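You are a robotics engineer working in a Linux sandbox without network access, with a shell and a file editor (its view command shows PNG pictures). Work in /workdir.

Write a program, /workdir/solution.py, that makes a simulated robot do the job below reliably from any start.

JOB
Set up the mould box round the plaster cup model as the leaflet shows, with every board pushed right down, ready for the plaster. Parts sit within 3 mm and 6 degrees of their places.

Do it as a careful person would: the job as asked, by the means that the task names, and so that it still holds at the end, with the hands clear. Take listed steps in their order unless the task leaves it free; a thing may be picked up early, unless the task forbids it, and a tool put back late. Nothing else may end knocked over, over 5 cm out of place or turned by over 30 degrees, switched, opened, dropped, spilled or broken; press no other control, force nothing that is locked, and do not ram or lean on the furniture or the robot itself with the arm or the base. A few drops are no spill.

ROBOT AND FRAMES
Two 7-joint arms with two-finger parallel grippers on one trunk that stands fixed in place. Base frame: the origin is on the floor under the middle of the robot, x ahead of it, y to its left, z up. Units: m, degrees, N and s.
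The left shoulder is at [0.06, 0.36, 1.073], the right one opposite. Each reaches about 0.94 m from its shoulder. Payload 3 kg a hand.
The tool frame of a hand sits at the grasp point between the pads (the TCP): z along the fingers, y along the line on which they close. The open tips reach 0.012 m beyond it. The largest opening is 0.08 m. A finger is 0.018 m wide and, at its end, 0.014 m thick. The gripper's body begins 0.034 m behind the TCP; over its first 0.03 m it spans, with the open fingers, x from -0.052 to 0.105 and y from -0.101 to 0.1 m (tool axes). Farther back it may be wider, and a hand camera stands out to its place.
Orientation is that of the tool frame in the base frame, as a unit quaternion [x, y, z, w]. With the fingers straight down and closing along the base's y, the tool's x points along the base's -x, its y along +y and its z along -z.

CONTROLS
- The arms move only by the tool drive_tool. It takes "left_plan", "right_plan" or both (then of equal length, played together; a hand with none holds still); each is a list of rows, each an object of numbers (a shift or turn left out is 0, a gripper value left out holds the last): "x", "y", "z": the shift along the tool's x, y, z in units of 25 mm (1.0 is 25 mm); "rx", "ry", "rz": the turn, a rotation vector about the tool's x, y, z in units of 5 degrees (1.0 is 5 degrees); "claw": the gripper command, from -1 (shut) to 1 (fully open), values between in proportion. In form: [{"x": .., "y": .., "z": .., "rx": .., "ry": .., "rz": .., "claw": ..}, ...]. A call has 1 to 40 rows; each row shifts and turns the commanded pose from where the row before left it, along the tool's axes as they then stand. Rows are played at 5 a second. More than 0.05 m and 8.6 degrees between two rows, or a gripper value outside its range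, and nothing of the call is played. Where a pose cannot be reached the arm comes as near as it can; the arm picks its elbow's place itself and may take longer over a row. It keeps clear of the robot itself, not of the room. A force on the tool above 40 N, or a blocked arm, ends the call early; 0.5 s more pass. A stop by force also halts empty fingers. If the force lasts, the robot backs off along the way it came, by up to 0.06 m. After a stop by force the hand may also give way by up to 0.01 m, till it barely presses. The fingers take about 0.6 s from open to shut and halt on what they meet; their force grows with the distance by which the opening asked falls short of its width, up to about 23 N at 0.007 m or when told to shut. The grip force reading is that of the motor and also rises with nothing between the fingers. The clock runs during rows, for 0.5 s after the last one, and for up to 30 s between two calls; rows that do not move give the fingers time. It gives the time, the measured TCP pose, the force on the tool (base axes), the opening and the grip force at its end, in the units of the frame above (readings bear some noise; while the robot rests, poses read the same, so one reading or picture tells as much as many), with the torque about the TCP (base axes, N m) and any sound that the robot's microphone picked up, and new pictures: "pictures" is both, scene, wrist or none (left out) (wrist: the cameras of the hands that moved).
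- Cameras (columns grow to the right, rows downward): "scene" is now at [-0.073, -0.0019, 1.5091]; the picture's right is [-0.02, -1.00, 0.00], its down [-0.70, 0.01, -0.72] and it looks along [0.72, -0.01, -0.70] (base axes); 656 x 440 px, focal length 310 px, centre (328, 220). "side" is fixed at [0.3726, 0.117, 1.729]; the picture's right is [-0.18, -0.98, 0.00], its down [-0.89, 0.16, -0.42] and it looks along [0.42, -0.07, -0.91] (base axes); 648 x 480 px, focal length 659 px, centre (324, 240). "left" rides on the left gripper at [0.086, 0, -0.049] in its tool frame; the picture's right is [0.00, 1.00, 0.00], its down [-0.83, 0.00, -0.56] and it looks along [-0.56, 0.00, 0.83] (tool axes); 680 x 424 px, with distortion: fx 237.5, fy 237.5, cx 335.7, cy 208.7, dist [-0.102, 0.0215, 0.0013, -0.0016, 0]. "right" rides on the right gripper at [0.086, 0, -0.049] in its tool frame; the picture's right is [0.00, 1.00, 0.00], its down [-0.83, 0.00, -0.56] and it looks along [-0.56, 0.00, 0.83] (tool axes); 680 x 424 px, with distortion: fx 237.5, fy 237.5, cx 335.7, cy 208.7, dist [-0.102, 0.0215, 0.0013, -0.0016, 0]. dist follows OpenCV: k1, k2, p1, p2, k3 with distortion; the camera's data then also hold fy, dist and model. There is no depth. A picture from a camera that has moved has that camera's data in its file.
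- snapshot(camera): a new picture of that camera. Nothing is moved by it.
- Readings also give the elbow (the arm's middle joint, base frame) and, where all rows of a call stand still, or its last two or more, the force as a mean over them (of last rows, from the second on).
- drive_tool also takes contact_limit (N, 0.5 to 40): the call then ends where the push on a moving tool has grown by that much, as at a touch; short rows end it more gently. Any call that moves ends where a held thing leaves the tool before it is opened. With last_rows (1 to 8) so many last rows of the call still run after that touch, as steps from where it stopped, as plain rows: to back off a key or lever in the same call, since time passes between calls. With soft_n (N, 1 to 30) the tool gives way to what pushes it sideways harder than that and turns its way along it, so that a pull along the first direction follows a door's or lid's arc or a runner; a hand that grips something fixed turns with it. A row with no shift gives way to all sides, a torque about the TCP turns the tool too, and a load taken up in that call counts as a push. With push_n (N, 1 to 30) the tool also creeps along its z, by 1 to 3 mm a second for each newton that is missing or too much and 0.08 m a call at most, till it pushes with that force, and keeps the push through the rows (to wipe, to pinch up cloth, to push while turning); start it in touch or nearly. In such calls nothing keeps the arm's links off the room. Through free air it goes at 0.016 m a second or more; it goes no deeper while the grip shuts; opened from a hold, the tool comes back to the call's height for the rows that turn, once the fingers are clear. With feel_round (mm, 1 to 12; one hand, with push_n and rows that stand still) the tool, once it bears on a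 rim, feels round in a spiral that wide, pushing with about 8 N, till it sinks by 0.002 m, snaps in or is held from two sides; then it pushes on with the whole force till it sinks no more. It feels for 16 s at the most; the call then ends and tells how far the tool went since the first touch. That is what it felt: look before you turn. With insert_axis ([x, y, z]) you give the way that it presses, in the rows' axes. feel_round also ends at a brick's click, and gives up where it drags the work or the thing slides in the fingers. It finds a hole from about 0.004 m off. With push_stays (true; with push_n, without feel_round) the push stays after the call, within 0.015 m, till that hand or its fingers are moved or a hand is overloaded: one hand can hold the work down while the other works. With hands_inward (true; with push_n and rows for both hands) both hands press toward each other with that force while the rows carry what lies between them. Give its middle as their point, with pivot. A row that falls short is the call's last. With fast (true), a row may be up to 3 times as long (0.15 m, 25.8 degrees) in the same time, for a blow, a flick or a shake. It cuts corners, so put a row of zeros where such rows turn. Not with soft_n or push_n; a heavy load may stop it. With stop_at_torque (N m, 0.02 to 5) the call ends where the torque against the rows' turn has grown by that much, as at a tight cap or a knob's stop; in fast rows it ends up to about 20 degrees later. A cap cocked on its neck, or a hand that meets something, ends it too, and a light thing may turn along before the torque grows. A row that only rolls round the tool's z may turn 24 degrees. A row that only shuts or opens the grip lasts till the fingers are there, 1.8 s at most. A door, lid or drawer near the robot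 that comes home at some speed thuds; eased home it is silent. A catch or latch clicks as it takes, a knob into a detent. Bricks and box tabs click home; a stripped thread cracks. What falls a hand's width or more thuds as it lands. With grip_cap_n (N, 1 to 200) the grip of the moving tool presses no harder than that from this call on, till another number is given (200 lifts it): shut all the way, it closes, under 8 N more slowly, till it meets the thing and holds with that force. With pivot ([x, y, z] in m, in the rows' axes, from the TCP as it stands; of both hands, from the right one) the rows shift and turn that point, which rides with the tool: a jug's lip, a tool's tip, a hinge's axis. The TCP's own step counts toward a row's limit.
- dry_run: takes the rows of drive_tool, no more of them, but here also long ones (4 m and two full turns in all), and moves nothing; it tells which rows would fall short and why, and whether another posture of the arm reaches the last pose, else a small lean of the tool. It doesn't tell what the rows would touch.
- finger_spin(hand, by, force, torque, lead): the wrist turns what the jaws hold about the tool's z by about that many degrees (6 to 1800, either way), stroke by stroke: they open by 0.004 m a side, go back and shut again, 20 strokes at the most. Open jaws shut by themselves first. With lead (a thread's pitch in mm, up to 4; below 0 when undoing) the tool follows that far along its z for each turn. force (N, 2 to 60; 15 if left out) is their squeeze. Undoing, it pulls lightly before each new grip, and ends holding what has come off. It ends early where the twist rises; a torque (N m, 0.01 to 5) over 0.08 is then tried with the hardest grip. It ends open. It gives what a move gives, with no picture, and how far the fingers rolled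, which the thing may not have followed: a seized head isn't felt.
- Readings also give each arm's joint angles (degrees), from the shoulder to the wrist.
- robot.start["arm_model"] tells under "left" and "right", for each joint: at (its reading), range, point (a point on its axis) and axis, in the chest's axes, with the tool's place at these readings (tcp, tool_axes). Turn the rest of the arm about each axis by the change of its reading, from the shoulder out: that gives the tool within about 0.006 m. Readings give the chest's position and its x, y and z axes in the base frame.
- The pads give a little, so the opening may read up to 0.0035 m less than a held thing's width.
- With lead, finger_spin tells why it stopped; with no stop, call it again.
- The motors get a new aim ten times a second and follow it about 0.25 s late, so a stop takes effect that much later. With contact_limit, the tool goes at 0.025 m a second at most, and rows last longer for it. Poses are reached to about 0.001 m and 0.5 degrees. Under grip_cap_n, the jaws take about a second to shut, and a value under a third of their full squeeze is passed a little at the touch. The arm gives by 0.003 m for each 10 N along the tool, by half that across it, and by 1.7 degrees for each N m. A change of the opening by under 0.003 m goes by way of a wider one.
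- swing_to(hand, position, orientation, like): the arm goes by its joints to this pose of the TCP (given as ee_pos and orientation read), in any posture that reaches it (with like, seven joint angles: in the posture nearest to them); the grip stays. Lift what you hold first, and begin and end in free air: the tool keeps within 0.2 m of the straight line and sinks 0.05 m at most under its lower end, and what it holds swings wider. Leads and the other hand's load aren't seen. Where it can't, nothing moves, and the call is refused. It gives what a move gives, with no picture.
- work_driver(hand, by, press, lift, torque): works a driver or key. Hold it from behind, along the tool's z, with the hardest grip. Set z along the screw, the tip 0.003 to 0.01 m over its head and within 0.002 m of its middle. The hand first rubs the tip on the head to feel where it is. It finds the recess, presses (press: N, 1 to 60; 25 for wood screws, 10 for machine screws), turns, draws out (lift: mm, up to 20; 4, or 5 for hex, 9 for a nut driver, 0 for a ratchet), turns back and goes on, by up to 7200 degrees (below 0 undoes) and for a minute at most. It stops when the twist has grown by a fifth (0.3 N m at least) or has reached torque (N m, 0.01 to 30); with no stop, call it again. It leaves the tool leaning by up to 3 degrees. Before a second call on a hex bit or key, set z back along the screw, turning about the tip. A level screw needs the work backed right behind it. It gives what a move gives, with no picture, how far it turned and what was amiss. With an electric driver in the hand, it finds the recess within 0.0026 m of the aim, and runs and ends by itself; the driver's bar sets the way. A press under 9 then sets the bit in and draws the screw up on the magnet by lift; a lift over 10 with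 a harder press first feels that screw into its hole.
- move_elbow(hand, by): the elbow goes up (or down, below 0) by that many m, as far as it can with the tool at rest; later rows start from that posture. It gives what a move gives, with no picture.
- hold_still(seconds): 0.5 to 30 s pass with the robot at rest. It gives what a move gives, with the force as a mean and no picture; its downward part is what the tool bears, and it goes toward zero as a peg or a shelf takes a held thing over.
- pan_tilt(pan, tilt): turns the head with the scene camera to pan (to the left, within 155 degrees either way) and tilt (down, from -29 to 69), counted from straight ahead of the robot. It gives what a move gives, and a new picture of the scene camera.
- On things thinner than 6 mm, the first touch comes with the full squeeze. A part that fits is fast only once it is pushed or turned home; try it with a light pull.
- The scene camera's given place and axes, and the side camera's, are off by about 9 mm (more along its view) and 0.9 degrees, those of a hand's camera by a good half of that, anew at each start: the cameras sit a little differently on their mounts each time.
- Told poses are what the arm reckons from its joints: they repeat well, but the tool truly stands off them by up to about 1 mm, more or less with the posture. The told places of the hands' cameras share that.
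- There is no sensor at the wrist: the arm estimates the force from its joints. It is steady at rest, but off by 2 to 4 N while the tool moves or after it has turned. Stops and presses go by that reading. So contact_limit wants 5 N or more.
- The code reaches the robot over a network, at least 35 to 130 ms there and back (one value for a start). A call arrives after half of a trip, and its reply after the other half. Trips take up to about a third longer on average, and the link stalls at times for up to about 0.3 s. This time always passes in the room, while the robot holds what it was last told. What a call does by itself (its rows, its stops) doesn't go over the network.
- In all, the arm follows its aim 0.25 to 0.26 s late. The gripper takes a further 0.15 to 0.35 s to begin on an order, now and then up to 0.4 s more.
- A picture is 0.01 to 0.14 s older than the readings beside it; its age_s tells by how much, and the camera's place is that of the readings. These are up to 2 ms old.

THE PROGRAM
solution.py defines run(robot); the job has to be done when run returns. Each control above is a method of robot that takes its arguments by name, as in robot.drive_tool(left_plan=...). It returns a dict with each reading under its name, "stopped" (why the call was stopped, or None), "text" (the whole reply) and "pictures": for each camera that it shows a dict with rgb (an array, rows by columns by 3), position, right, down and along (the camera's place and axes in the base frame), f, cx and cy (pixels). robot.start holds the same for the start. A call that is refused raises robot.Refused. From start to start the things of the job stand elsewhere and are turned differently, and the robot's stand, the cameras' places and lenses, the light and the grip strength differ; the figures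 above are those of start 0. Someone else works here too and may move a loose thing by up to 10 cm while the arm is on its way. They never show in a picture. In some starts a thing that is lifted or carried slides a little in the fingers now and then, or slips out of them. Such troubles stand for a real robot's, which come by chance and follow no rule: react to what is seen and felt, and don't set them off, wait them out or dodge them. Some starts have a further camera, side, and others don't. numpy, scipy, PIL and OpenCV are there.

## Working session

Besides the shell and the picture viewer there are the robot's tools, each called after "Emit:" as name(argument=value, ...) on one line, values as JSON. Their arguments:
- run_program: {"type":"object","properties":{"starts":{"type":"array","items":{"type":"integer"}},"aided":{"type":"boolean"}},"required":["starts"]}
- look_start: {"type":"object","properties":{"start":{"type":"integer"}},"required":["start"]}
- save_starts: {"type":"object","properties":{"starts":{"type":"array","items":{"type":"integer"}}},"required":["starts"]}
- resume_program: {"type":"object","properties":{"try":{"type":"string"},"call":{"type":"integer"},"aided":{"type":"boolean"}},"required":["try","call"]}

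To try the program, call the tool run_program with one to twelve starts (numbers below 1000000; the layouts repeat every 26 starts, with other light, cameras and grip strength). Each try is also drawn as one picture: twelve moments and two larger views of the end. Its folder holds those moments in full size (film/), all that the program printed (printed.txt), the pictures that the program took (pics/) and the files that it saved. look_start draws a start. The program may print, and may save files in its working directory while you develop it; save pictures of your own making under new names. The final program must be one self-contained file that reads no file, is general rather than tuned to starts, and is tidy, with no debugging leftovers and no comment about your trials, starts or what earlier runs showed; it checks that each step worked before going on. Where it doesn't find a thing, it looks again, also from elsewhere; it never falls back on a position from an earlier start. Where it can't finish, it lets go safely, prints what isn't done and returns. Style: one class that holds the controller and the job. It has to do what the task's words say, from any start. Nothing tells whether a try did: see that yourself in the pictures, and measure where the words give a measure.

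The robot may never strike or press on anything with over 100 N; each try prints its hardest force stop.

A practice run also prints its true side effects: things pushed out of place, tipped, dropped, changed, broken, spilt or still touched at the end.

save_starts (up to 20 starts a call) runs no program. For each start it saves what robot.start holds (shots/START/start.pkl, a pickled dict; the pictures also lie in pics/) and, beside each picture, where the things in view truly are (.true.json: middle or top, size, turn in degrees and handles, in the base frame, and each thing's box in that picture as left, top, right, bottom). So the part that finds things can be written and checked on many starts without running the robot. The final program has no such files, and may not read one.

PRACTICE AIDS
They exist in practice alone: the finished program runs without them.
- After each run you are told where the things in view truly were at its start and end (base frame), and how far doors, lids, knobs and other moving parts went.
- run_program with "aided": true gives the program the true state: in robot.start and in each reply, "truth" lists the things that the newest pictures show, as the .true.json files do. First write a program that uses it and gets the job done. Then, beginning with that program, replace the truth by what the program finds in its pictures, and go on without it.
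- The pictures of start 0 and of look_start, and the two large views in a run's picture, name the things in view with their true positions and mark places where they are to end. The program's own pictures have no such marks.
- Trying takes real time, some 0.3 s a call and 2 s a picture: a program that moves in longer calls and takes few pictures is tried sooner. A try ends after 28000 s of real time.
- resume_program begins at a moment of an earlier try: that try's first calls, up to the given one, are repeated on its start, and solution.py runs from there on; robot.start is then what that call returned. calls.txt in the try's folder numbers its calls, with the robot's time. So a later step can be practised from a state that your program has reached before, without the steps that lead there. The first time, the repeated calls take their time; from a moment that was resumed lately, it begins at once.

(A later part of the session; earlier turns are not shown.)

```bash
cd /workdir && cat src/c_vision.py src/d_find.py
```

```text
    # ------------------------------------------------------------------ cameras

    @staticmethod
    def told_camera(picture):
        axes = Rotation.from_matrix(np.c_[picture['right'], picture['down'], picture['along']]).as_matrix()
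        return rigid(picture['position'], axes)

    def make_view(self, camera, picture):
        view = Record(camera=camera, rgb=picture['rgb'], told=self.told_camera(picture),
                      focal=np.array([picture['f'], picture.get('fy', picture['f'])]),
                      centre=np.array([picture['cx'], picture['cy']]),
                      dist=np.array(picture.get('dist', np.zeros(5)), float), tool=None, colours={})
        if camera in HANDS:
            view.tool, view.opening = self.tool(camera), self.opening(camera)
        return view

    def look(self, camera):
        return self.make_view(camera, self.call('snapshot', camera=camera)['pictures'][camera])

    def camera_pose(self, view):
        return view.told if view.tool is None else view.tool @ self.mount[view.camera]

    def eye(self, view):
        return self.camera_pose(view)[:3, 3]

    def project(self, view, points, camera=None):
        """Pixels of base-frame points; what is behind or far beside the camera lands outside the picture."""
        local = apply(inverse(self.camera_pose(view) if camera is None else camera), points)
        depth = np.maximum(local[..., 2], 1e-6)
        x, y = np.clip(local[..., 0] / depth, -3, 3), np.clip(local[..., 1] / depth, -3, 3)
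        k1, k2, p1, p2, k3 = view.dist
        r2 = x * x + y * y
        gain = 1 + r2 * (k1 + r2 * (k2 + r2 * k3))
        bent = np.stack([x * gain + 2 * p1 * x * y + p2 * (r2 + 2 * x * x),
                         y * gain + p1 * (r2 + 2 * y * y) + 2 * p2 * x * y], -1)
        return bent * view.focal + view.centre

    def rays(self, view, pixels):
        """Unit directions in the base frame through these pixels."""
        lens = np.array([[view.focal[0], 0, view.centre[0]], [0, view.focal[1], view.centre[1]], [0, 0, 1]])
        flat = cv2.undistortPointsIter(np.array(pixels, float).reshape(-1, 1, 2), lens, view.dist, None, None,
                                       (cv2.TERM_CRITERIA_COUNT, 30, 0))[:, 0]
        return unit(np.c_[flat, np.ones(len(flat))]) @ self.camera_pose(view)[:3, :3].T

    def clear_pixels(self, view, bodies=()):
        """1 where the picture shows the room, 0 on the hand's own fingers and on these clouds of points."""
        mask = np.ones(view.rgb.shape[:2], np.float32)
        if view.tool is not None:
            bodies = [*bodies] + [apply(view.tool, corners(np.array(low) - 0.003, np.array(high) + 0.003))
                                  for low, high in finger_boxes(view.opening)]
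        for body in bodies:
            ahead = apply(inverse(self.camera_pose(view)), body)
            body = body[np.hypot(*ahead[:, :2].T) < 2.6 * ahead[:, 2]]
            if len(body):
                cv2.fillConvexPoly(mask, cv2.convexHull(self.project(view, body).round().astype(np.int32)), 0.0)
        return mask

    @staticmethod
    def grid(middle, half, cell, height):
        """Points of a level square, as rows along y and columns along x."""
        steps = np.arange(-round(half / cell), round(half / cell) + 1) * cell
        x, y = np.meshgrid(middle[0] + steps, middle[1] + steps)
        return np.stack([x, y, np.full_like(x, height)], -1)

    def sample(self, view, points, *images):
        """The images' values where these gridded points appear; 0 outside the picture."""
        pixels = self.project(view, points).astype(np.float32)
        return [cv2.remap(image, pixels[..., 0], pixels[..., 1], cv2.INTER_LINEAR) for image in images]

    def measure_white(self, view, middle):
        """The table's colour in this camera, against which the others are judged."""
        pixels, = self.sample(view, self.grid(middle, 0.2, 0.005, TABLE), view.rgb.astype(np.float32))
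        pixels = pixels[pixels.sum(-1) > 0]
        bright = pixels[pixels.min(1) > 0.75 * np.percentile(pixels.min(1), 90)]
        return np.median(bright, axis=0)

    def colour(self, view, name):
        """How much each pixel looks like the named material, from 0 to 1."""
        if name not in view.colours:
            rgb = cv2.GaussianBlur(view.rgb.astype(np.float32), (0, 0), 0.7) / self.white[view.camera].astype(np.float32)
            red, green, blue = np.moveaxis(np.log(rgb + 0.04), -1, 0)
            view.colours[name] = MATERIALS[name](red - green, blue - green, rgb.max(-1)).astype(np.float32)
        return view.colours[name]

    # ------------------------------------------------------------------ fitting models to pictures

    def find_edges(self, view, edges, solids, reach, material):
        """Look across each model edge for the picture's edge: (which were found, their pixels, their normals).

        With a material, the edge is the one at which that material ends; without, one that gets brighter.
        """
        points, tangents, outward = edges
        pixels = self.project(view, points)
        along = unit(self.project(view, points + 1e-4 * tangents) - pixels)
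        normal = np.c_[along[:, 1], -along[:, 0]]
        normal *= np.sign(((self.project(view, points + 1e-4 * unit(outward)) - pixels) * normal).sum(1))[:, None]
        steps = np.arange(-reach - 2.0, reach + 2.01, 0.5)
        spots = pixels[:, None, None] + steps[:, None, None] * normal[:, None, None] \
            + np.array([-1.0, 0.0, 1.0])[:, None] * along[:, None, None]

        def across(image):
            return map_coordinates(image, (spots[..., 1], spots[..., 0]), order=1, mode='nearest').mean(2)

        smooth = cv2.GaussianBlur(view.rgb.astype(np.float32), (0, 0), 0.8)
        profile = np.stack([across(smooth[..., channel]) for channel in range(3)], -1)
        slope = (profile[:, 2:] - profile[:, :-2]) / (profile.mean((1, 2))[:, None, None] + 20.0)
        slope = gaussian_filter(slope, (0, 1.0, 0), mode='nearest')[:, 3:-3]
        if material is None:
            strength = slope.mean(-1)
            score = np.sqrt(np.maximum(strength, 0.0))
        else:
            strength = np.linalg.norm(slope, axis=-1) / np.sqrt(3)
            match = across(self.colour(view, material))
            score = np.sqrt(strength) * (0.4 + 0.6 * match[:, :-8]) * (1.0 - 0.6 * match[:, 8:])
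        steps = steps[4:-4]
        peak = (strength[:, 1:-1] >= strength[:, 2:]) & (strength[:, 1:-1] > strength[:, :-2])
        score = score[:, 1:-1] * peak * (1.0 - 0.5 * (steps[1:-1] / reach) ** 2)
        each, best = np.arange(len(points)), score.argmax(1) + 1
        before, top, after = (strength[each, best + side] for side in (-1, 0, 1))
        offset = steps[best] + 0.25 * (before - after) / np.minimum(before - 2 * top + after, -1e-9)
        size = np.array(view.rgb.shape[1::-1])
        fingers = [(view.tool, finger_boxes(view.opening))]
        seen = ((pixels > 4) & (pixels < size - 5)).all(1) & ~hidden(self.eye(view), points, fingers + solids, 0.001)
        return seen, seen & (score.max(1) > 0.05) & (top > 0.012), pixels + offset[:, None] * normal, normal

    def fit(self, views, place, shapes, spread, reaches, mounts=None):
        """Fit a model to the pictures.

        place(numbers) is the model's pose, and mounts(numbers) the camera's pose on the hand if that is sought too.
        spread tells how far the numbers may be from 0. Returns them, and the share of the edges in view that fit.
        """
        spread = np.array(spread)
        numbers = np.zeros(len(spread))
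        for reach in reaches:
            found, in_view = [], 0
            for view, shape in product(views, shapes):
                frame = place(numbers) @ shape.offset
                points, tangents, outward = shape.edges(apply(inverse(frame), self.eye(view)))
                edges = apply(frame, points), tangents @ frame[:3, :3].T, outward @ frame[:3, :3].T
                seen, good, pixels, normal = self.find_edges(view, edges, shape.screens, reach, shape.material)
                found.append((view, apply(shape.offset, points[good]), pixels[good], normal[good]))
                in_view += seen.sum()

            def errors(scaled):
                frame = place(scaled * spread)
                mount = mounts and mounts(scaled * spread)
                return np.concatenate([
                    ((self.project(view, apply(frame, points), None if mount is None else view.tool @ mount) - pixels)
                     * normal).sum(1) for view, points, pixels, normal in found])

            scale = max(0.5, reach / 5)

            def softened(scaled):
                error = errors(scaled) / scale
                return np.r_[np.sign(error) * np.sqrt(np.log1p(error ** 2)), scaled]

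            numbers = least_squares(softened, numbers / spread, max_nfev=25).x * spread
            if mounts:
                self.mount[views[0].camera] = mounts(numbers)
        close = int((np.abs(errors(numbers / spread)) < 1.0).sum())
        return Record(numbers=numbers, frame=place(numbers), count=close, share=close / max(in_view, 1))

    # ------------------------------------------------------------------ the plate

    def spot_plate(self, view):
        """Where a green square of the plate's size lies on the table in a far view, or None."""
        cell, middle = 0.006, np.array([0.65, 0.0, TABLE])
        points = self.grid(middle, 0.7, cell, PLATE_TOP)
        self.white[view.camera] = np.median(view.rgb[view.rgb.min(-1) > np.percentile(view.rgb.min(-1), 80)], axis=0)
        green, = self.sample(view, points, self.colour(view, 'plate'))
        best = (0.35, None)
        for yaw in range(0, 90, 10):
            far = np.abs(apply(pose(yaw=-yaw), self.grid((0, 0), 0.18, cell, 0.0))).max(-1)
            inside, around = far < PLATE_HALF, (far > PLATE_HALF + 0.015) & (far < PLATE_HALF + 0.045)
            score = cv2.filter2D(green, -1, (inside / inside.sum() - around / around.sum()).astype(np.float32))
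            if score.max() > best[0]:
                best = (score.max(), pose(points.reshape(-1, 3)[score.argmax()] - (0, 0, PLATE_THICK), yaw))
        return best[1]

    def search_plate(self, view, guess, span, yaws, lifts=(0.0,)):
        """The pose near the guess at which the plate's edges best meet those of the picture."""
        cell = 0.001
        green = self.colour(view, 'plate')
        shade = np.log(cv2.GaussianBlur(view.rgb[..., 1].astype(np.float32), (0, 0), 0.7) + 15.0)
        near_green = cv2.dilate(cv2.GaussianBlur(green, (0, 0), 1.0), np.ones((5, 5))) * self.clear_pixels(view)
        points, _, outward = plate_edges(apply(inverse(guess), self.eye(view)))
        seen = ~hidden(self.eye(view), apply(guess, points), self.solids(), 0.001)
        best = (-np.inf, guess)
        for lift in lifts:
            level = self.grid(guess[:3, 3], span + 0.13, cell, guess[2, 3] + PLATE_THICK + lift)
            flat, weight = self.sample(view, level, shade, near_green)
            slopes = np.gradient(cv2.GaussianBlur(flat, (0, 0), 1.0))[::-1]
            damp = cv2.erode(weight, np.ones((2, 2))) / (np.hypot(*slopes) + 0.04)
            slopes = [cv2.GaussianBlur(slope * damp, (0, 0), 1.0) for slope in slopes]
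            for yaw in yaws:
                turn = pose(yaw=yaw_of(guess) + yaw)
                column, row = (apply(turn, points[seen])[:, :2] / cell + 130).round().astype(int).T
                score = 0.0
                for slope, lean in zip(slopes, apply(turn, outward[seen]).T):
                    kernel = np.zeros((261, 261), np.float32)
                    np.add.at(kernel, (row, column), lean)
                    score = score + cv2.matchTemplate(slope, kernel, cv2.TM_CCORR)
                if score.max() > best[0]:
                    row, column = np.unravel_index(score.argmax(), score.shape)
                    best = (score.max(), shifted(turn, level[row + 130, column + 130] - (0, 0, PLATE_THICK)))
        return best[1]

    def fit_plate(self, view, guess, held=()):
        """Fit the plate together with the boards that stand in it."""
        self.plate = guess
        shapes = [shape_of('plate', self.solids() + list(held))]
        shapes += [shape_of(step.kind, self.solids(step) + list(held) + [(guess, part_boxes('plate'))], step.seat)
                   for step in self.steps if step.done and step.kind in BOARD]
        return self.fit([view], lambda n: shifted(guess, n[:3]) @ pose(yaw=n[3]), shapes, (0.01, 0.01, 0.0003, 3.0), (4, 2.5, 2))

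    def follow_plate(self, view, held=()):
        """Bring the plate's pose up to date from one picture. Returns whether it was seen."""
        before = self.plate
        for span, yaws in ((0.0, ()), (0.02, np.arange(-6, 6.1, 2)), (0.13, np.arange(-45, 45, 3))):
            self.plate = before
            fit = self.fit_plate(view, self.search_plate(view, before, span, yaws) if span else before, held)
            if fit.share > 0.62 and fit.count > 50:
                self.plate = fit.frame
                return True
        self.plate = before
        return False

    def calibrate(self, views):
        """Find how a hand's camera truly sits, from its views of the plate. Returns whether they all agree."""
        hand = views[0].camera
        told, start = self.told_mount[hand], self.plate
        self.mount[hand] = told
        shapes, sightings = [shape_of('plate', self.solids())], []
        for view in views:
            rough = self.search_plate(view, start, 0.03, np.arange(-3, 3.1, 1.5), np.arange(-0.015, 0.016, 0.005))
            fit = self.fit([view], lambda n: rough @ nudge(n), shapes, (0.01, 0.01, 0.01, 0.02, 0.02, 0.05), (5, 3, 2))
            if fit.share < 0.5 or fit.count < 80:
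                return False
            sightings.append((view, inverse(view.tool @ told) @ fit.frame))
        marks = corners((-0.07, -0.07, PLATE_THICK), (0.07, 0.07, PLATE_THICK))

        def plate(n):
            return shifted(pose((*start[:2, 3], TABLE), yaw_of(start) + n[3]), n[:3])

        def errors(n):
            gaps = [apply(view.tool @ told @ nudge(n[4:]) @ seen, marks) - apply(plate(n), marks) for view, seen in sightings]
            return np.r_[np.ravel(gaps) / 0.001, n[2] / 0.0005, n[4:] / 0.01]

        first = least_squares(errors, np.zeros(10), loss='soft_l1', x_scale=0.01).x
        self.mount[hand] = told @ nudge(first[4:])
        fit = self.fit(views, lambda n: plate(np.r_[first[:2] + n[:2], n[2], first[3] + n[3]]),
                       shapes, (0.01, 0.01, 0.0001, 3.0) + (0.01,) * 6, (4, 2.5, 2),
                       mounts=lambda n: told @ nudge(first[4:] + n[4:]))
        self.plate = fit.frame
        return fit.share > 0.7 and all(gap(self.fit_plate(view, fit.frame).frame, fit.frame) < 0.001 for view in views)

    # ------------------------------------------------------------------ the parts

    def things(self, but=None):
        """All that is known to stand on the table or the plate, as (kind, frame)."""
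        return [('spindle', self.plate @ pose((0.0, 0.0, PLATE_THICK)))] * (but != 'spindle') \
            + [(step.kind, self.plate @ step.seat) for step in self.steps if step.done and step is not but] \
            + [(part.kind, part.frame) for part in self.loose if part is not but]

    def solids(self, but=None):
        return [(frame, part_boxes(kind)) for kind, frame in self.things(but)]

    def spot_round(self, view, kind, floor=TABLE):
        """Frames on this floor at which the picture shows a patch of a round part's colour and outline."""
        material, rings = {'cup': 'brass', 'ring': 'black'}.get(kind, kind), CUP_PIN if kind == 'cup' else ROUND[kind]
        skin, eye = round_skin(rings, 24), self.eye(view)
        match, found = self.colour(view, material) * self.clear_pixels(view), []
        for level in (0.45, 0.65, 0.85, 0.25):
            for patch in cv2.findContours((match > level).astype(np.uint8), cv2.RETR_LIST, cv2.CHAIN_APPROX_NONE)[0]:
                moments = cv2.moments(patch)
                if moments['m00'] < 6:
                    continue
                ray = self.rays(view, [(moments['m10'] / moments['m00'], moments['m01'] / moments['m00'])])[0]
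                if ray[2] > -0.35:
                    continue
                middle = eye + ray * (floor + (rings[0][1] + rings[-1][1]) / 2 - eye[2]) / ray[2]
                frame = pose((middle[0], middle[1], floor))
                wanted = cv2.convexHull(self.project(view, apply(frame, skin)).astype(np.float32))
                hull = cv2.convexHull(patch.astype(np.float32))
                common = cv2.intersectConvexConvex(wanted, hull)[0]
                overlap = common / (cv2.contourArea(wanted) + cv2.contourArea(hull) - common)
                if overlap * moments['m00'] / cv2.contourArea(hull) > (0.33 if kind == 'cup' else 0.55) \
                        and all(gap(frame, other) > 0.006 for other in found) and self.plausible(view, kind, frame):
                    found.append(frame)
        return found

    def plausible(self, view, kind, frame):
        """Whether a patch isn't a drawing on the leaflet, and a brass pin has the cup's white top round it."""
        if self.leaflet is not None and apply(inverse(self.leaflet), frame[:3, 3])[0] > 0.0:
            return False
        if kind != 'cup':
            return True
        top = apply(frame, round_skin([(0.012, CUP_PIN[0][1])], 24))
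        return self.sample(view, top[None], self.colour(view, 'cup'))[0].mean() > 0.65

    def fit_part(self, views, kind, guess, but=None):
        """Fit a part that stands upright near the guess."""
        screens = self.solids(but) + [(self.plate, part_boxes('plate'))]
        if kind in ROUND:
            return self.fit(views, lambda n: shifted(guess, (*n, 0.0)), [shape_of(kind, screens)], (0.01, 0.01), (5, 3, 2))
        screens.append((guess, [((-RACK_HALF, -0.09, -RACK_FLOOR), (RACK_HALF, 0.09, RACK_HEIGHT - RACK_FLOOR))]))
        return self.fit(views, lambda n: shifted(guess, (*n[:2], 0.0)) @ pose(yaw=n[2]), [shape_of(kind, screens)],
                        (0.01, 0.01, 3.0), (7, 4, 2.5, 2))

    def filled(self, view, kind, frame, but=None):
        """The share of a part's top that shows its colour, if it stands at this frame; None if that can't be seen."""
        if kind in BOARD:
            height, cuts = BOARD[kind]
            points = np.array([(x, 0.0, height) for x in np.linspace(-0.075, 0.075, 31)
                               if all(abs(x - at) > GROOVE_WIDTH for at, depth in cuts if depth > 0)])
        else:
            radius, height = (CUP_PIN if kind == 'cup' else ROUND[kind])[-1]
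            points = round_skin([({'key': 0.005, 'cup': 0.0015}.get(kind, 0.7 * radius), height - 0.001)], 16)
        points = apply(frame, points)
        points = points[~hidden(self.eye(view), points, self.solids(but), 0.002)]
        if len(points) < 8:
            return None
        match, shown = self.sample(view, points[None], self.colour(view, shape_of(kind, []).material), self.clear_pixels(view))
        return match[shown > 0.99].mean() if (shown > 0.99).sum() >= 8 else None

    def spot_boards(self, views, kind, middle, span, floor=TABLE + RACK_FLOOR):
        """Frames of upright boards, found by the narrow top edge that the views agree on; the best first."""
        cell = 0.002
        level = self.grid(middle, span + BOARD_HALF, cell, floor + BOARD[kind][0])
        total, weight = 0.0, 1e-3
        for view in views:
            clear = self.clear_pixels(view)
            match, shown = self.sample(view, level, self.colour(view, kind if kind == 'bar' else kind + ' top') * clear, clear)
            total, weight = total + match, weight + shown
        top = (total / weight * (weight > min(1.5, len(views) - 0.5))).astype(np.float32) ** 2
        scores = []
        for yaw in range(0, 180, 3):
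            along, across, _ = np.abs(apply(pose(yaw=-yaw), self.grid((0, 0), 0.1, cell, 0.0))).transpose(2, 0, 1)
            inside = (along < BOARD_HALF) & (across < 0.004)
            around = (along < BOARD_HALF + 0.015) & (across < 0.02) & ((across > 0.008) | (along > BOARD_HALF + 0.003))
            scores.append(cv2.filter2D(top, -1, (inside / inside.sum() - 0.8 * around / around.sum()).astype(np.float32)))
        score, yaws, found = np.max(scores, 0), 3 * np.argmax(scores, 0), []
        while score.max() > 0.2 and len(found) < 4:
            at = np.unravel_index(score.argmax(), score.shape)
            found.append(pose((*level[at][:2], floor), yaws[at]))
            along, across, _ = np.abs(apply(inverse(found[-1]), level)).transpose(2, 0, 1)
            score[(along < 2 * BOARD_HALF) & (across < 0.025)] = 0.0
        return found

    def find_leaflet(self, views):
        """The leaflet's frame, from the marks on it that two views share: x points behind it, y along its foot."""
        sift, points = cv2.SIFT_create(), []
        marks = [sift.detectAndCompute(cv2.cvtColor(view.rgb, cv2.COLOR_RGB2GRAY), self.clear_pixels(view).astype(np.uint8))
                 for view in views]
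        for (first, (spots, looks)), (second, (others, like)) in combinations(zip(views, marks), 2):
            base = self.eye(second) - self.eye(first)
            if np.linalg.norm(base) < 0.05 or min(len(spots), len(others)) < 2:
                continue
            pairs = [a for a, b in cv2.BFMatcher().knnMatch(looks, like, k=2) if a.distance < 0.8 * b.distance]
            if not pairs:
                continue
            one = self.rays(first, [spots[pair.queryIdx].pt for pair in pairs])
            two = self.rays(second, [others[pair.trainIdx].pt for pair in pairs])
            normal = np.cross(one, two)
            size = np.maximum(np.linalg.norm(normal, axis=1), 1e-6)
            depth = (np.cross(base, two) * normal).sum(1) / size ** 2
            good = (np.abs(normal @ base) / size < 0.002) & (size > 0.12) & (depth > 0.05)
            points += list((self.eye(first) + depth[:, None] * one)[good])
        points = np.reshape(points, (-1, 3)) - (*self.plate[:2, 3], TABLE)
        points = points[(points[:, 2] > 0.04) & (points[:, 2] < LEAFLET_HEIGHT) & (np.hypot(*points[:, :2].T) < 0.45)]
        best = (12, None)
        for yaw, lean in product(range(0, 360, 2), np.tan(np.radians(np.arange(10, 41, 3)))):
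            foot = points @ (heading(yaw) - (0, 0, lean))
            counts = np.convolve(np.histogram(foot, np.arange(0.08, 0.4, 0.004))[0], (1, 1), 'valid')
            if counts.max() > best[0]:
                best = (counts.max(), pose((*self.plate[:2, 3], TABLE), yaw) @ pose((0.084 + 0.004 * counts.argmax(), 0, 0), 0.0,
                                                                                  np.degrees(np.arctan(lean))))
        return best[1]

    def find_round(self, views, kind):
        """The round parts of a kind that several views agree on, the surest first."""
        spots = [(number, frame) for number, view in enumerate(views) for frame in self.spot_round(view, kind)]
        found = []
        while spots:
            groups = [[spot for spot in spots if gap(spot[1], frame) < 0.005] for _, frame in spots]
            group = max(groups, key=len)
            eyes = np.array([self.eye(views[number]) for number, _ in group])
            spots = [spot for spot in spots if gap(spot[1], group[0][1]) > 0.012]
            if np.ptp(eyes, axis=0).max() > 0.06:
                fit = self.fit_part([views[number] for number, _ in group], kind, group[0][1])
                if fit.share > 0.6 and np.abs(apply(inverse(self.plate), fit.frame[:3, 3])[:2]).max() > PLATE_HALF:
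                    found.append(fit.frame)
        return found

    def find_clutter(self, views):
        """Points over those spots of the table that no view shows bare and no known thing accounts for."""
        level = self.grid(self.plate[:3, 3], 0.42, 0.004, TABLE)
        bodies = [apply(frame, part_skin(kind)) for kind, frame in self.things() + [('plate', self.plate)]]
        bare, covered = 0.0, 0.0
        for view in views:
            clear = cv2.erode(self.clear_pixels(view, bodies), np.ones((7, 7)), borderValue=0)
            table, shown = self.sample(view, level, self.colour(view, 'table'), clear)
            bare, covered = bare + (shown > 0.99) * table, covered + (shown > 0.99) * (1.0 - table)
        taken = cv2.morphologyEx(((covered > 0.7) & (bare < 0.5 + 0.15 * covered)).astype(np.uint8), cv2.MORPH_OPEN, np.ones((2, 2)))
        points = level[taken > 0] + (0.0, 0.0, RACK_HEIGHT)
        if self.leaflet is not None:
            points = points[apply(inverse(self.leaflet), points)[:, 0] < 0.0]
        return points

    def take_stock(self, views):
        """Note every loose part, and all else that is in the way, from these views. Returns the kinds that are short."""
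        wanted = Counter(step.kind for step in self.steps if not step.done)
        self.loose = []
        for kind, count in wanted.items():
            frames = self.spot_boards(views, kind, self.plate[:3, 3], 0.4) if kind in BOARD else self.find_round(views, kind)
            frames = [frame for frame in frames if np.abs(apply(inverse(self.plate), frame[:3, 3])[:2]).max() > PLATE_HALF]
            self.loose += [Record(kind=kind, frame=frame) for frame in frames[:count]]
        for part in [part for part in self.loose if part.kind in BOARD]:
            fit = self.fit_part(views, part.kind, part.frame, part)
            part.frame, part.share = fit.frame, fit.share
        self.loose = [part for part in self.loose if part.kind not in BOARD or part.share > 0.35]
        slot = box_skin((-RACK_HALF, -RACK_PITCH / 2, RACK_HEIGHT - RACK_FLOOR - 0.001), (RACK_HALF, RACK_PITCH / 2, RACK_HEIGHT - RACK_FLOOR))
        self.clutter = np.vstack([self.find_clutter(views)] + [apply(part.frame, slot) for part in self.loose if part.kind in BOARD])
        return wanted - Counter(part.kind for part in self.loose)

    def locate(self, view, part):
        """Where a part that was last seen close by stands now, or None."""
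        def guesses():
            yield part.frame
            if part.kind in ROUND:
                yield from self.spot_round(view, part.kind)
            else:
                for frame in self.spot_boards([view], part.kind, part.frame[:3, 3], 0.02, part.frame[2, 3]):
                    yield frame @ pose(yaw=180.0 * (abs(wrap(yaw_of(frame) - yaw_of(part.frame))) > 90))

        for guess in guesses():
            if gap(guess, part.frame) < 0.012:
                fit = self.fit_part([view], part.kind, guess, part)
                if fit.share > 0.65 and fit.count > 20 and (self.filled(view, part.kind, fit.frame, part) or 0.0) > 0.5:
                    return fit.frame
        return None
```

```bash
cd /workdir && cat src/e_plan.py src/f_job.py dev/tail.py; ls runs dev
```

```text
    # ------------------------------------------------------------------ planning

    def obstacles(self, but=None, slide=0.0):
        """Points on everything that a hand must keep off, with the plate slid by so much."""
        here, self.plate = self.plate, shifted(self.plate, slide)
        clouds = [self.clutter] + [apply(frame, part_skin(kind)) for kind, frame in self.things(but) + [('plate', self.plate)]]
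        self.plate = here
        if self.leaflet is not None:
            clouds.append(apply(self.leaflet, box_skin((-0.004, -0.5, 0.0), (-0.003, 0.5, LEAFLET_HEIGHT + 0.04), 0.012)))
        return np.vstack(clouds)

    @staticmethod
    def clearance(frame, boxes, cloud, enough=0.02):
        """How far these boxes, carried by the frame, stay from the points; counted up to enough."""
        points = apply(inverse(frame), cloud)
        low, high = np.min(boxes, (0, 1)) - enough, np.max(boxes, (0, 1)) + enough
        return min(enough, distance(points[((points > low) & (points < high)).all(1)], boxes))

    def strain(self, hand, frame):
        """How awkward a pose is for the arm; infinite if it is out of reach."""
        slack, turn = self.slack(hand, frame), abs(self.wrist_turn(hand, frame) - TURN_MIDDLE[hand])
        if slack < 0.005 or turn > TURN_RANGE:
            return np.inf
        return 2.0 * ramp(slack, 0.025, 0.005) ** 2 + 0.3 * (turn / TURN_RANGE) ** 2

    def best_pose(self, hand, frames, opening, cloud):
        """(cost, pose) for the pose among these that is easiest on the arm and clearest for the hand."""
        best = (np.inf, None)
        for strain, frame in sorted(((self.strain(hand, frame), frame) for frame in frames), key=lambda pair: pair[0]):
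            if strain >= best[0]:
                break
            if any(hand == who and np.allclose(frame, where, atol=0.02) for who, where in self.refused):
                continue
            tips = apply(frame, corners(*finger_boxes(opening)[0]))[:, 2].min()
            fingers = self.clearance(frame, finger_boxes(opening), cloud[cloud[:, 2] > tips - 0.001])
            body = min([self.clearance(frame, body_boxes(), cloud)]
                       + [apply(frame, corners(*box))[:, 2].min() - TABLE for box in body_boxes()])
            if fingers > 0.001 and body > 0.003:
                cost = strain + 3.0 * ramp(fingers, 0.006, 0.001) + 3.0 * ramp(body, 0.015, 0.003)
                best = min(best, (cost, frame), key=lambda pair: pair[0])
        return best

    def plan(self, kind, source, target, but, turning=True):
        """The best way to take a thing from one frame to another in one grip, or None."""
        if kind in BOARD:
            grips = [(0.04 * abs(tilt) + 15.0 * abs(along), grip_pose(kind, tilt, along))
                     for tilt, along in product((0, 10, -10, 18, -20, -30, -40), GRIP_ALONG[kind])]
        else:
            grips = [(0.04 * abs(tilt), grip_pose(kind, tilt)) for tilt in (0, 10, -10, 18, -20, -28, -36, -45, -55)]
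        yaws = (0.0, 180.0) if kind in BOARD else np.arange(0.0, 360.0, 15.0)
        cloud = self.obstacles(but)
        clouds = [cloud, cloud if turning else self.obstacles(but, target[:3, 3] - source[:3, 3])]
        near = [cloud[np.linalg.norm(cloud[:, :2] - end[:2, 3], axis=1) < 0.3] for cloud, end in zip(clouds, (source, target))]
        best = Record(cost=np.inf)
        for (cost, grip), hand in product(sorted(grips, key=lambda pair: pair[0]), HANDS):
            cost += 0.2 * (hand != self.active)
            room = self.clearance(grip, body_boxes(), part_skin(kind.split()[0]))
            cost += 2.0 * ramp(room, 0.012, 0.002) * (kind in BOARD)
            if cost >= best.cost or room < 0.001:
                continue
            poses = [[end @ pose(yaw=yaw) @ grip for yaw in yaws] for end in (source, target)]
            if min(self.strain(hand, frame) for frame in poses[1]) == np.inf:
                continue
            pick_cost, pick = self.best_pose(hand, poses[0], self.wide(kind), near[0])
            if cost + pick_cost >= best.cost:
                continue
            if not turning:
                poses[1] = [shifted(pick, target[:3, 3] - source[:3, 3])]
            place_cost, place = self.best_pose(hand, poses[1], self.wide(kind), near[1])
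            if cost + pick_cost + place_cost < best.cost:
                best = Record(cost=cost + pick_cost + place_cost, hand=hand, grip=grip, pick=pick, place=place)
        return best if best.cost < np.inf else None

    @staticmethod
    def wide(kind):
        """The opening with which the fingers go round a thing."""
        return HOLD[kind][0] + 0.012

    def free_slides(self):
        """The straight slides on the table that the plate can make without touching anything."""
        cell = 0.003
        level = self.grid(self.plate[:3, 3], 0.39, cell, 0.0)
        cloud = np.vstack([self.clutter] + [apply(part.frame, part_skin(part.kind)) for part in self.loose])
        taken = np.zeros(level.shape[:2], np.uint8)
        column, row = ((cloud[:, :2] - level[0, 0, :2]) / cell).round().astype(int).T
        inside = (np.minimum(row, column) >= 0) & (np.maximum(row, column) < len(taken))
        taken[row[inside], column[inside]] = 1
        square = np.abs(apply(pose(yaw=-yaw_of(self.plate)), self.grid((0, 0), 0.132, cell, 0.0))).max(-1) < PLATE_HALF
        blocked = cv2.dilate(taken, square.astype(np.uint8))
        room = (distance_transform_edt(1 - blocked) - distance_transform_edt(blocked)) * cell
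        slides = self.grid((0, 0), 0.24, 0.006, 0.0).reshape(-1, 3)
        ways = np.linspace(0, 1, 40)[:, None, None] * slides
        rooms = map_coordinates(room, (ways[..., 1] / cell + len(room) // 2, ways[..., 0] / cell + len(room) // 2), order=1)
        return slides[(rooms >= np.minimum(0.009, rooms[0] - 0.0005 + 0.1 * np.linalg.norm(ways, axis=-1))).all(0)]

    def slide_nearer(self, step):
        """The slide that brings the places for this step and its like within easy reach, or None if none is worth it."""
        def alike(kind):
            return kind == step.kind or (kind in BOARD and step.kind in BOARD)

        store = np.mean([part.frame[:3, 3] for part in self.loose if alike(part.kind)], axis=0)
        shoulder = min(self.shoulder.values(), key=lambda place: np.linalg.norm(place - store))
        seats = np.array([(self.plate @ other.seat)[:3, 3] for other in self.steps if alike(other.kind) and not other.done])
        slides = np.vstack([np.zeros(3), self.free_slides()])
        far = np.linalg.norm((seats[:, None] + slides - shoulder)[..., :2], axis=-1).max(0)
        cost = np.maximum(far, EASY_REACH) + 0.15 * np.linalg.norm(slides, axis=1)
        return slides[cost.argmin()] if cost[0] - cost.min() > 0.012 else None

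    def choose(self, step):
        """The plan and the loose part that suit this step best; (None, None) if there is no way."""
        plans = [(self.plan(step.kind, part.frame, self.plate @ step.seat, part), part)
                 for part in self.loose if part.kind == step.kind]
        return min((pair for pair in plans if pair[0]), key=lambda pair: pair[0].cost, default=(None, None))

    def slide_clear(self, step, cost):
        """A short slide of the plate after which this step is much easier than at this cost, or None."""
        here, best = self.plate, (cost - 1.0, None)
        slides = [slide for slide in self.free_slides() if np.allclose(wrap(slide, 0.024), 0.0) and slide.any()]
        for slide in sorted(slides, key=np.linalg.norm)[:60]:
            if 15.0 * np.linalg.norm(slide) + 1.0 >= best[0]:
                break
            self.plate = shifted(here, slide)
            plan, _ = self.choose(step)
            if plan is not None and plan.cost + 15.0 * np.linalg.norm(slide) < best[0]:
                best = (plan.cost + 15.0 * np.linalg.norm(slide), slide)
        self.plate = here
        return best[1]

    def plan_slide(self, slide):
        """How to draw the plate along: by its spindle, or by the cup once that is on."""
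        cup = [step for step in self.steps if step.kind == 'cup' and step.done]
        kind, seat, but = ('cup top', cup[0].seat, cup[0]) if cup else ('spindle', pose((0.0, 0.0, PLATE_THICK)), 'spindle')
        handle = self.plate @ seat
        return kind, self.plan(kind, handle, shifted(handle, slide), but, turning=False)

    # ------------------------------------------------------------------ getting ready

    def note(self, *words):
        pass

    def take_over(self, hand):
        """Make room for this hand by parking the other."""
        if hand != self.active:
            self.park(HANDS[1 - HANDS.index(hand)])
            self.active = hand

    def view_from(self, hand, frame):
        self.go(hand, self.within_reach(hand, frame), rest=2)
        return self.look(hand)

    def rise(self, hand):
        self.take_over(hand)
        here = self.aim[hand]
        if here[2, 3] < HIGH - 0.02:
            self.go(hand, self.within_reach(hand, raised(here, HIGH - here[2, 3]), 0.005), opening=OPEN)

    def find_plate(self):
        """Find the plate roughly with the head's camera, looking about if need be."""
        self.plate = self.spot_plate(self.make_view('scene', self.robot.start['pictures']['scene']))
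        for pan in (0, 35, -35, 70, -70):
            if self.plate is not None:
                break
            for hand in HANDS:
                self.park(hand)
            self.plate = self.spot_plate(self.make_view('scene', self.call('pan_tilt', pan=pan, tilt=45)['pictures']['scene']))
        return self.plate is not None

    def set_up_camera(self, hand):
        """Calibrate a hand's camera on the plate."""
        self.rise(hand)
        side = np.sign(self.shoulder[hand][1])
        for attempt in range(4):
            x, y, _ = self.plate[:3, 3]
            views = [self.view_from(hand, hand_pose((x - 0.08 - 0.04 * attempt, y, HIGH - 0.02), -10 * side))]
            self.white[hand] = self.measure_white(views[0], (x, y))
            self.plate = self.search_plate(views[0], self.plate, 0.14, np.arange(-45, 45, 3))
            x, y, _ = self.plate[:3, 3]
            ahead = self.azimuth(hand, (x, y)) + 20 * side
            for z, yaw, tilt in ((0.88, 60, 0), (0.88, -60, 0), (0.87, 0, 18), (0.89, 0, -14)):
                views.append(self.view_from(hand, hand_pose((x, y, z), ahead + yaw, tilt)))
            good = self.calibrate(views)
            self.note('calibrated', hand, good, self.plate[:3, 3], yaw_of(self.plate))
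            if good:
                return True
            self.rise(hand)
        return False

    def survey(self, hand):
        """Look over the table from above until every part that is still wanted has been found."""
        self.rise(hand)
        side, views = np.sign(self.shoulder[hand][1]), []
        for scale, yaw in ((1.0, 0), (0.6, -50), (1.5, 40)):
            for x, y in ((-0.10, 0.17), (-0.27, 0.08), (-0.27, -0.10), (-0.10, -0.19), (-0.02, 0.0)):
                spot = self.middle + (scale * x, scale * y * side, 0.0)
                views.append(self.view_from(hand, hand_pose((*spot[:2], HIGH - 0.01), side * yaw, -8)))
            self.follow_plate(views[-1])
            if self.leaflet is None:
                self.leaflet = self.find_leaflet(views[-5:])
            short = self.take_stock(views)
            self.note('survey', dict(short), [(p.kind, p.frame[:2, 3].round(3).tolist()) for p in self.loose])
            if not short:
                return True
        return False

    # ------------------------------------------------------------------ handling

    def travel(self, hand, goal, opening=None, load=None):
        """Go to a pose by the lowest way that keeps the hand and its load clear of everything."""
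        self.take_over(hand)
        start, cloud = self.aim[hand], self.obstacles()
        bodies = [(np.eye(4), finger_boxes(max(self.opening(hand), opening or 0.0)) + body_boxes())]
        if load is not None:
            bodies.append((inverse(load.grip), part_boxes(load.kind)))
        for height in np.arange(max(start[2, 3], goal[2, 3]), HIGH + 0.1, 0.015):
            up, over = (raised(end, height - end[2, 3]) for end in (start, goal))
            path = [self.within_reach(hand, frame, 0.004) for frame in [up] + self.between(hand, up, over, 0.035)]
            if all(self.clearance(frame @ offset, boxes, cloud) > 0.014 for frame in path for offset, boxes in bodies):
                break
        return self.go(hand, path[0], *path, path[-1], goal, opening=opening, rest=2, step=0.036)

    def grasp(self, hand, kind, goal):
        """Go straight down round a thing and shut the fingers. Returns whether they hold its width."""
        self.settle(hand, raised(goal, self.aim[hand][2, 3] - goal[2, 3]), tries=1)
        stopped = self.move(hand, goal, step=0.02, contact_limit=8.0)
        if not stopped:
            self.settle(hand, goal, tries=1)
            self.set_fingers(hand, 0.0)
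        self.note('grasp', kind, stopped, self.miss(hand, goal), self.opening(hand), self.force(hand))
        return not stopped and self.holds(hand, kind)

    def holds(self, hand, kind):
        return -0.0045 < self.opening(hand) - HOLD[kind][0] < 0.0015

    def let_go(self, hand, kind, lift=HOVER):
        self.set_fingers(hand, self.wide(kind))
        self.aim[hand] = self.tool(hand)
        self.go(hand, self.within_reach(hand, raised(self.aim[hand], lift), 0.003), step=0.02, rest=2)

    def slide_plate(self, slide):
        """Draw the plate over the table."""
        before = self.plate
        kind, plan = self.plan_slide(slide)
        self.note('slide', slide, plan and (plan.hand, plan.cost))
        if plan is None:
            return False
        hand = plan.hand
        self.travel(hand, raised(plan.pick, HOVER), self.wide(kind))
        if not self.follow_plate(self.look(hand)) or gap(self.plate, before) > 0.006:
            return False
        goal = shifted(plan.pick, self.plate[:3, 3] - before[:3, 3])
        if self.grasp(hand, kind, goal):
            stopped = self.move(hand, shifted(goal, slide), step=0.012, rest=2)
            self.note('slid', stopped, self.force(hand))
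            self.plate = shifted(self.plate, (self.tool(hand)[:3, 3] - goal[:3, 3]) * (1, 1, 0))
        self.let_go(hand, kind)
        return self.follow_plate(self.look(hand))

    def pick(self, plan, part):
        hand = plan.hand
        self.travel(hand, raised(plan.pick, HOVER), self.wide(part.kind))
        found = self.locate(self.look(hand), part)
        self.note('hover', part.kind, None if found is None else found[:3, 3] - part.frame[:3, 3])
        if found is None:
            return None
        turn = inverse(part.frame) @ plan.pick @ inverse(plan.grip)
        part.frame = found
        frame = found @ turn
        if not self.grasp(hand, part.kind, frame @ plan.grip):
            self.let_go(hand, part.kind)
            return None
        held = inverse(self.tool(hand)) @ frame
        held = pose((held[0, 3], 0.0, held[2, 3]), 0.0, np.degrees(np.arctan2(held[0, 2], held[2, 2])))
        self.loose = [other for other in self.loose if other is not part]
        load = Record(kind=part.kind, grip=inverse(held))
        self.load = load
        self.look(hand)
        self.move(hand, raised(self.aim[hand], HOVER if part.kind in ROUND else 0.03), step=0.015)
        return load

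    def put(self, plan, load, step):
        hand = plan.hand
        turn = pose(yaw=yaw_of(inverse(self.plate @ step.seat) @ plan.place @ inverse(plan.grip)))

        def goal():
            return self.plate @ step.seat @ turn @ load.grip

        above = step.depth + 0.008
        self.travel(hand, raised(goal(), above), load=load)
        before = self.plate
        seen = self.follow_plate(self.look(hand), [(self.tool(hand) @ inverse(load.grip), part_boxes(load.kind))])
        self.note('over seat', seen, self.plate[:3, 3] - before[:3, 3], yaw_of(self.plate) - yaw_of(before), self.opening(hand))
        self.move(hand, raised(goal(), above))
        self.settle(hand, raised(goal(), above))
        self.note('settled', self.miss(hand, raised(goal(), above)), self.force(hand))
        stopped = self.move(hand, raised(goal(), -0.001), step=0.004, contact_limit=8.0)
        self.note('inserted', stopped, self.miss(hand, goal()), self.force(hand))
        if self.miss(hand, goal())[0][2] < -0.002:
            axis = self.tool(hand)[:3, :3].T @ (0.0, 0.0, -1.0)
            reply = self.call('drive_tool', **{hand + '_plan': [{}] * 3}, push_n=12.0, feel_round=3.0, insert_axis=axis.tolist())
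            self.note('felt', reply['text'][:500], self.miss(hand, goal()))
        self.look(hand)
        self.let_go(hand, load.kind)
        step.done = True
        self.look(hand)

    def run(self):
        self.find_plate()
        for hand in HANDS[::-1]:
            self.set_up_camera(hand)
        self.middle = self.plate[:3, 3]
        self.survey(self.active)
        self.plate = self.plate @ pose(yaw=90.0 * round((yaw_of(self.leaflet) - yaw_of(self.plate)) / 90.0))
        for step in self.steps:
            for attempt in range(3):
                slide = self.slide_nearer(step)
                if slide is not None:
                    self.slide_plate(slide)
                plan, part = self.choose(step)
                slide = self.slide_clear(step, plan.cost if plan else np.inf) if plan is None or plan.cost > 4.0 else None
                if slide is not None:
                    self.slide_plate(slide)
                    plan, part = self.choose(step)
                self.note('STEP', step.kind, plan and (plan.hand, plan.cost))
                if plan is None:
                    return
                load = self.pick(plan, part)
                if load:
                    self.put(plan, load, step)
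                    break
                self.survey(self.active)
        for hand in HANDS:
            self.park(hand)


import copy, pickle, time, traceback
np.set_printoptions(precision=4, suppress=True, linewidth=200)


class Logged(MouldBox):
    def __init__(self, robot):
        self.log, self.lines, self.count = [], [], 0
        super().__init__(robot)

    def state(self):
        return copy.deepcopy({k: v for k, v in vars(self).items() if k not in ('robot', 'log', 'lines', 'reading', 'clutter')})

    def call(self, control, **arguments):
        self.count += 1
        reply = super().call(control, **arguments)
        if reply.get('stopped') or reply.get('sound'):
            self.note('  !', control, reply.get('stopped'), reply.get('sound'))
        return reply

    def look(self, camera):
        view = super().look(camera)
        kept = copy.copy(view)
        kept.colours = {}
        self.log.append(dict(view=kept, call=self.count, state=self.state(), clutter=self.clutter, truth=self.reading.get('truth')))
        self.lines.append('      [view %d call %d]' % (len(self.log) - 1, self.count))
        return view

    def note(self, *words):
        self.lines.append('%4d %6.1f ' % (self.count, self.reading['time']) + ' '.join('%.4f' % w if isinstance(w, float) else str(w) for w in words).replace('array', ''))


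def run(robot):
    job = Logged(robot)
    try:
        job.run()
    except Exception:
        print(traceback.format_exc())
    pickle.dump(dict(start=dict(robot.start), log=job.log, end=job.state()), open('log.pkl', 'wb'))
    open('notes.txt', 'w').write('\n'.join(job.lines) + '\n')
dev:
ba0.py
base.py
cal.pkl
ex1.py
ex2.py
ex3.py
ex4.py
final_tail.py
mkcal.py
mont.py
off.py
survey1.py
t1.py
t10.py
t2.py
t3.py
t4.py
t5.py
t6.py
t7.py
t8.py
t9.py
tail.py
vis0.py
vw.py

runs:
003_start0
004_start8
005_start0
006_start0
007_start0
007_start1
007_start11
007_start12
007_start14
007_start18
007_start20
007_start21
007_start22
007_start24
007_start4
007_start8
008_start0
```

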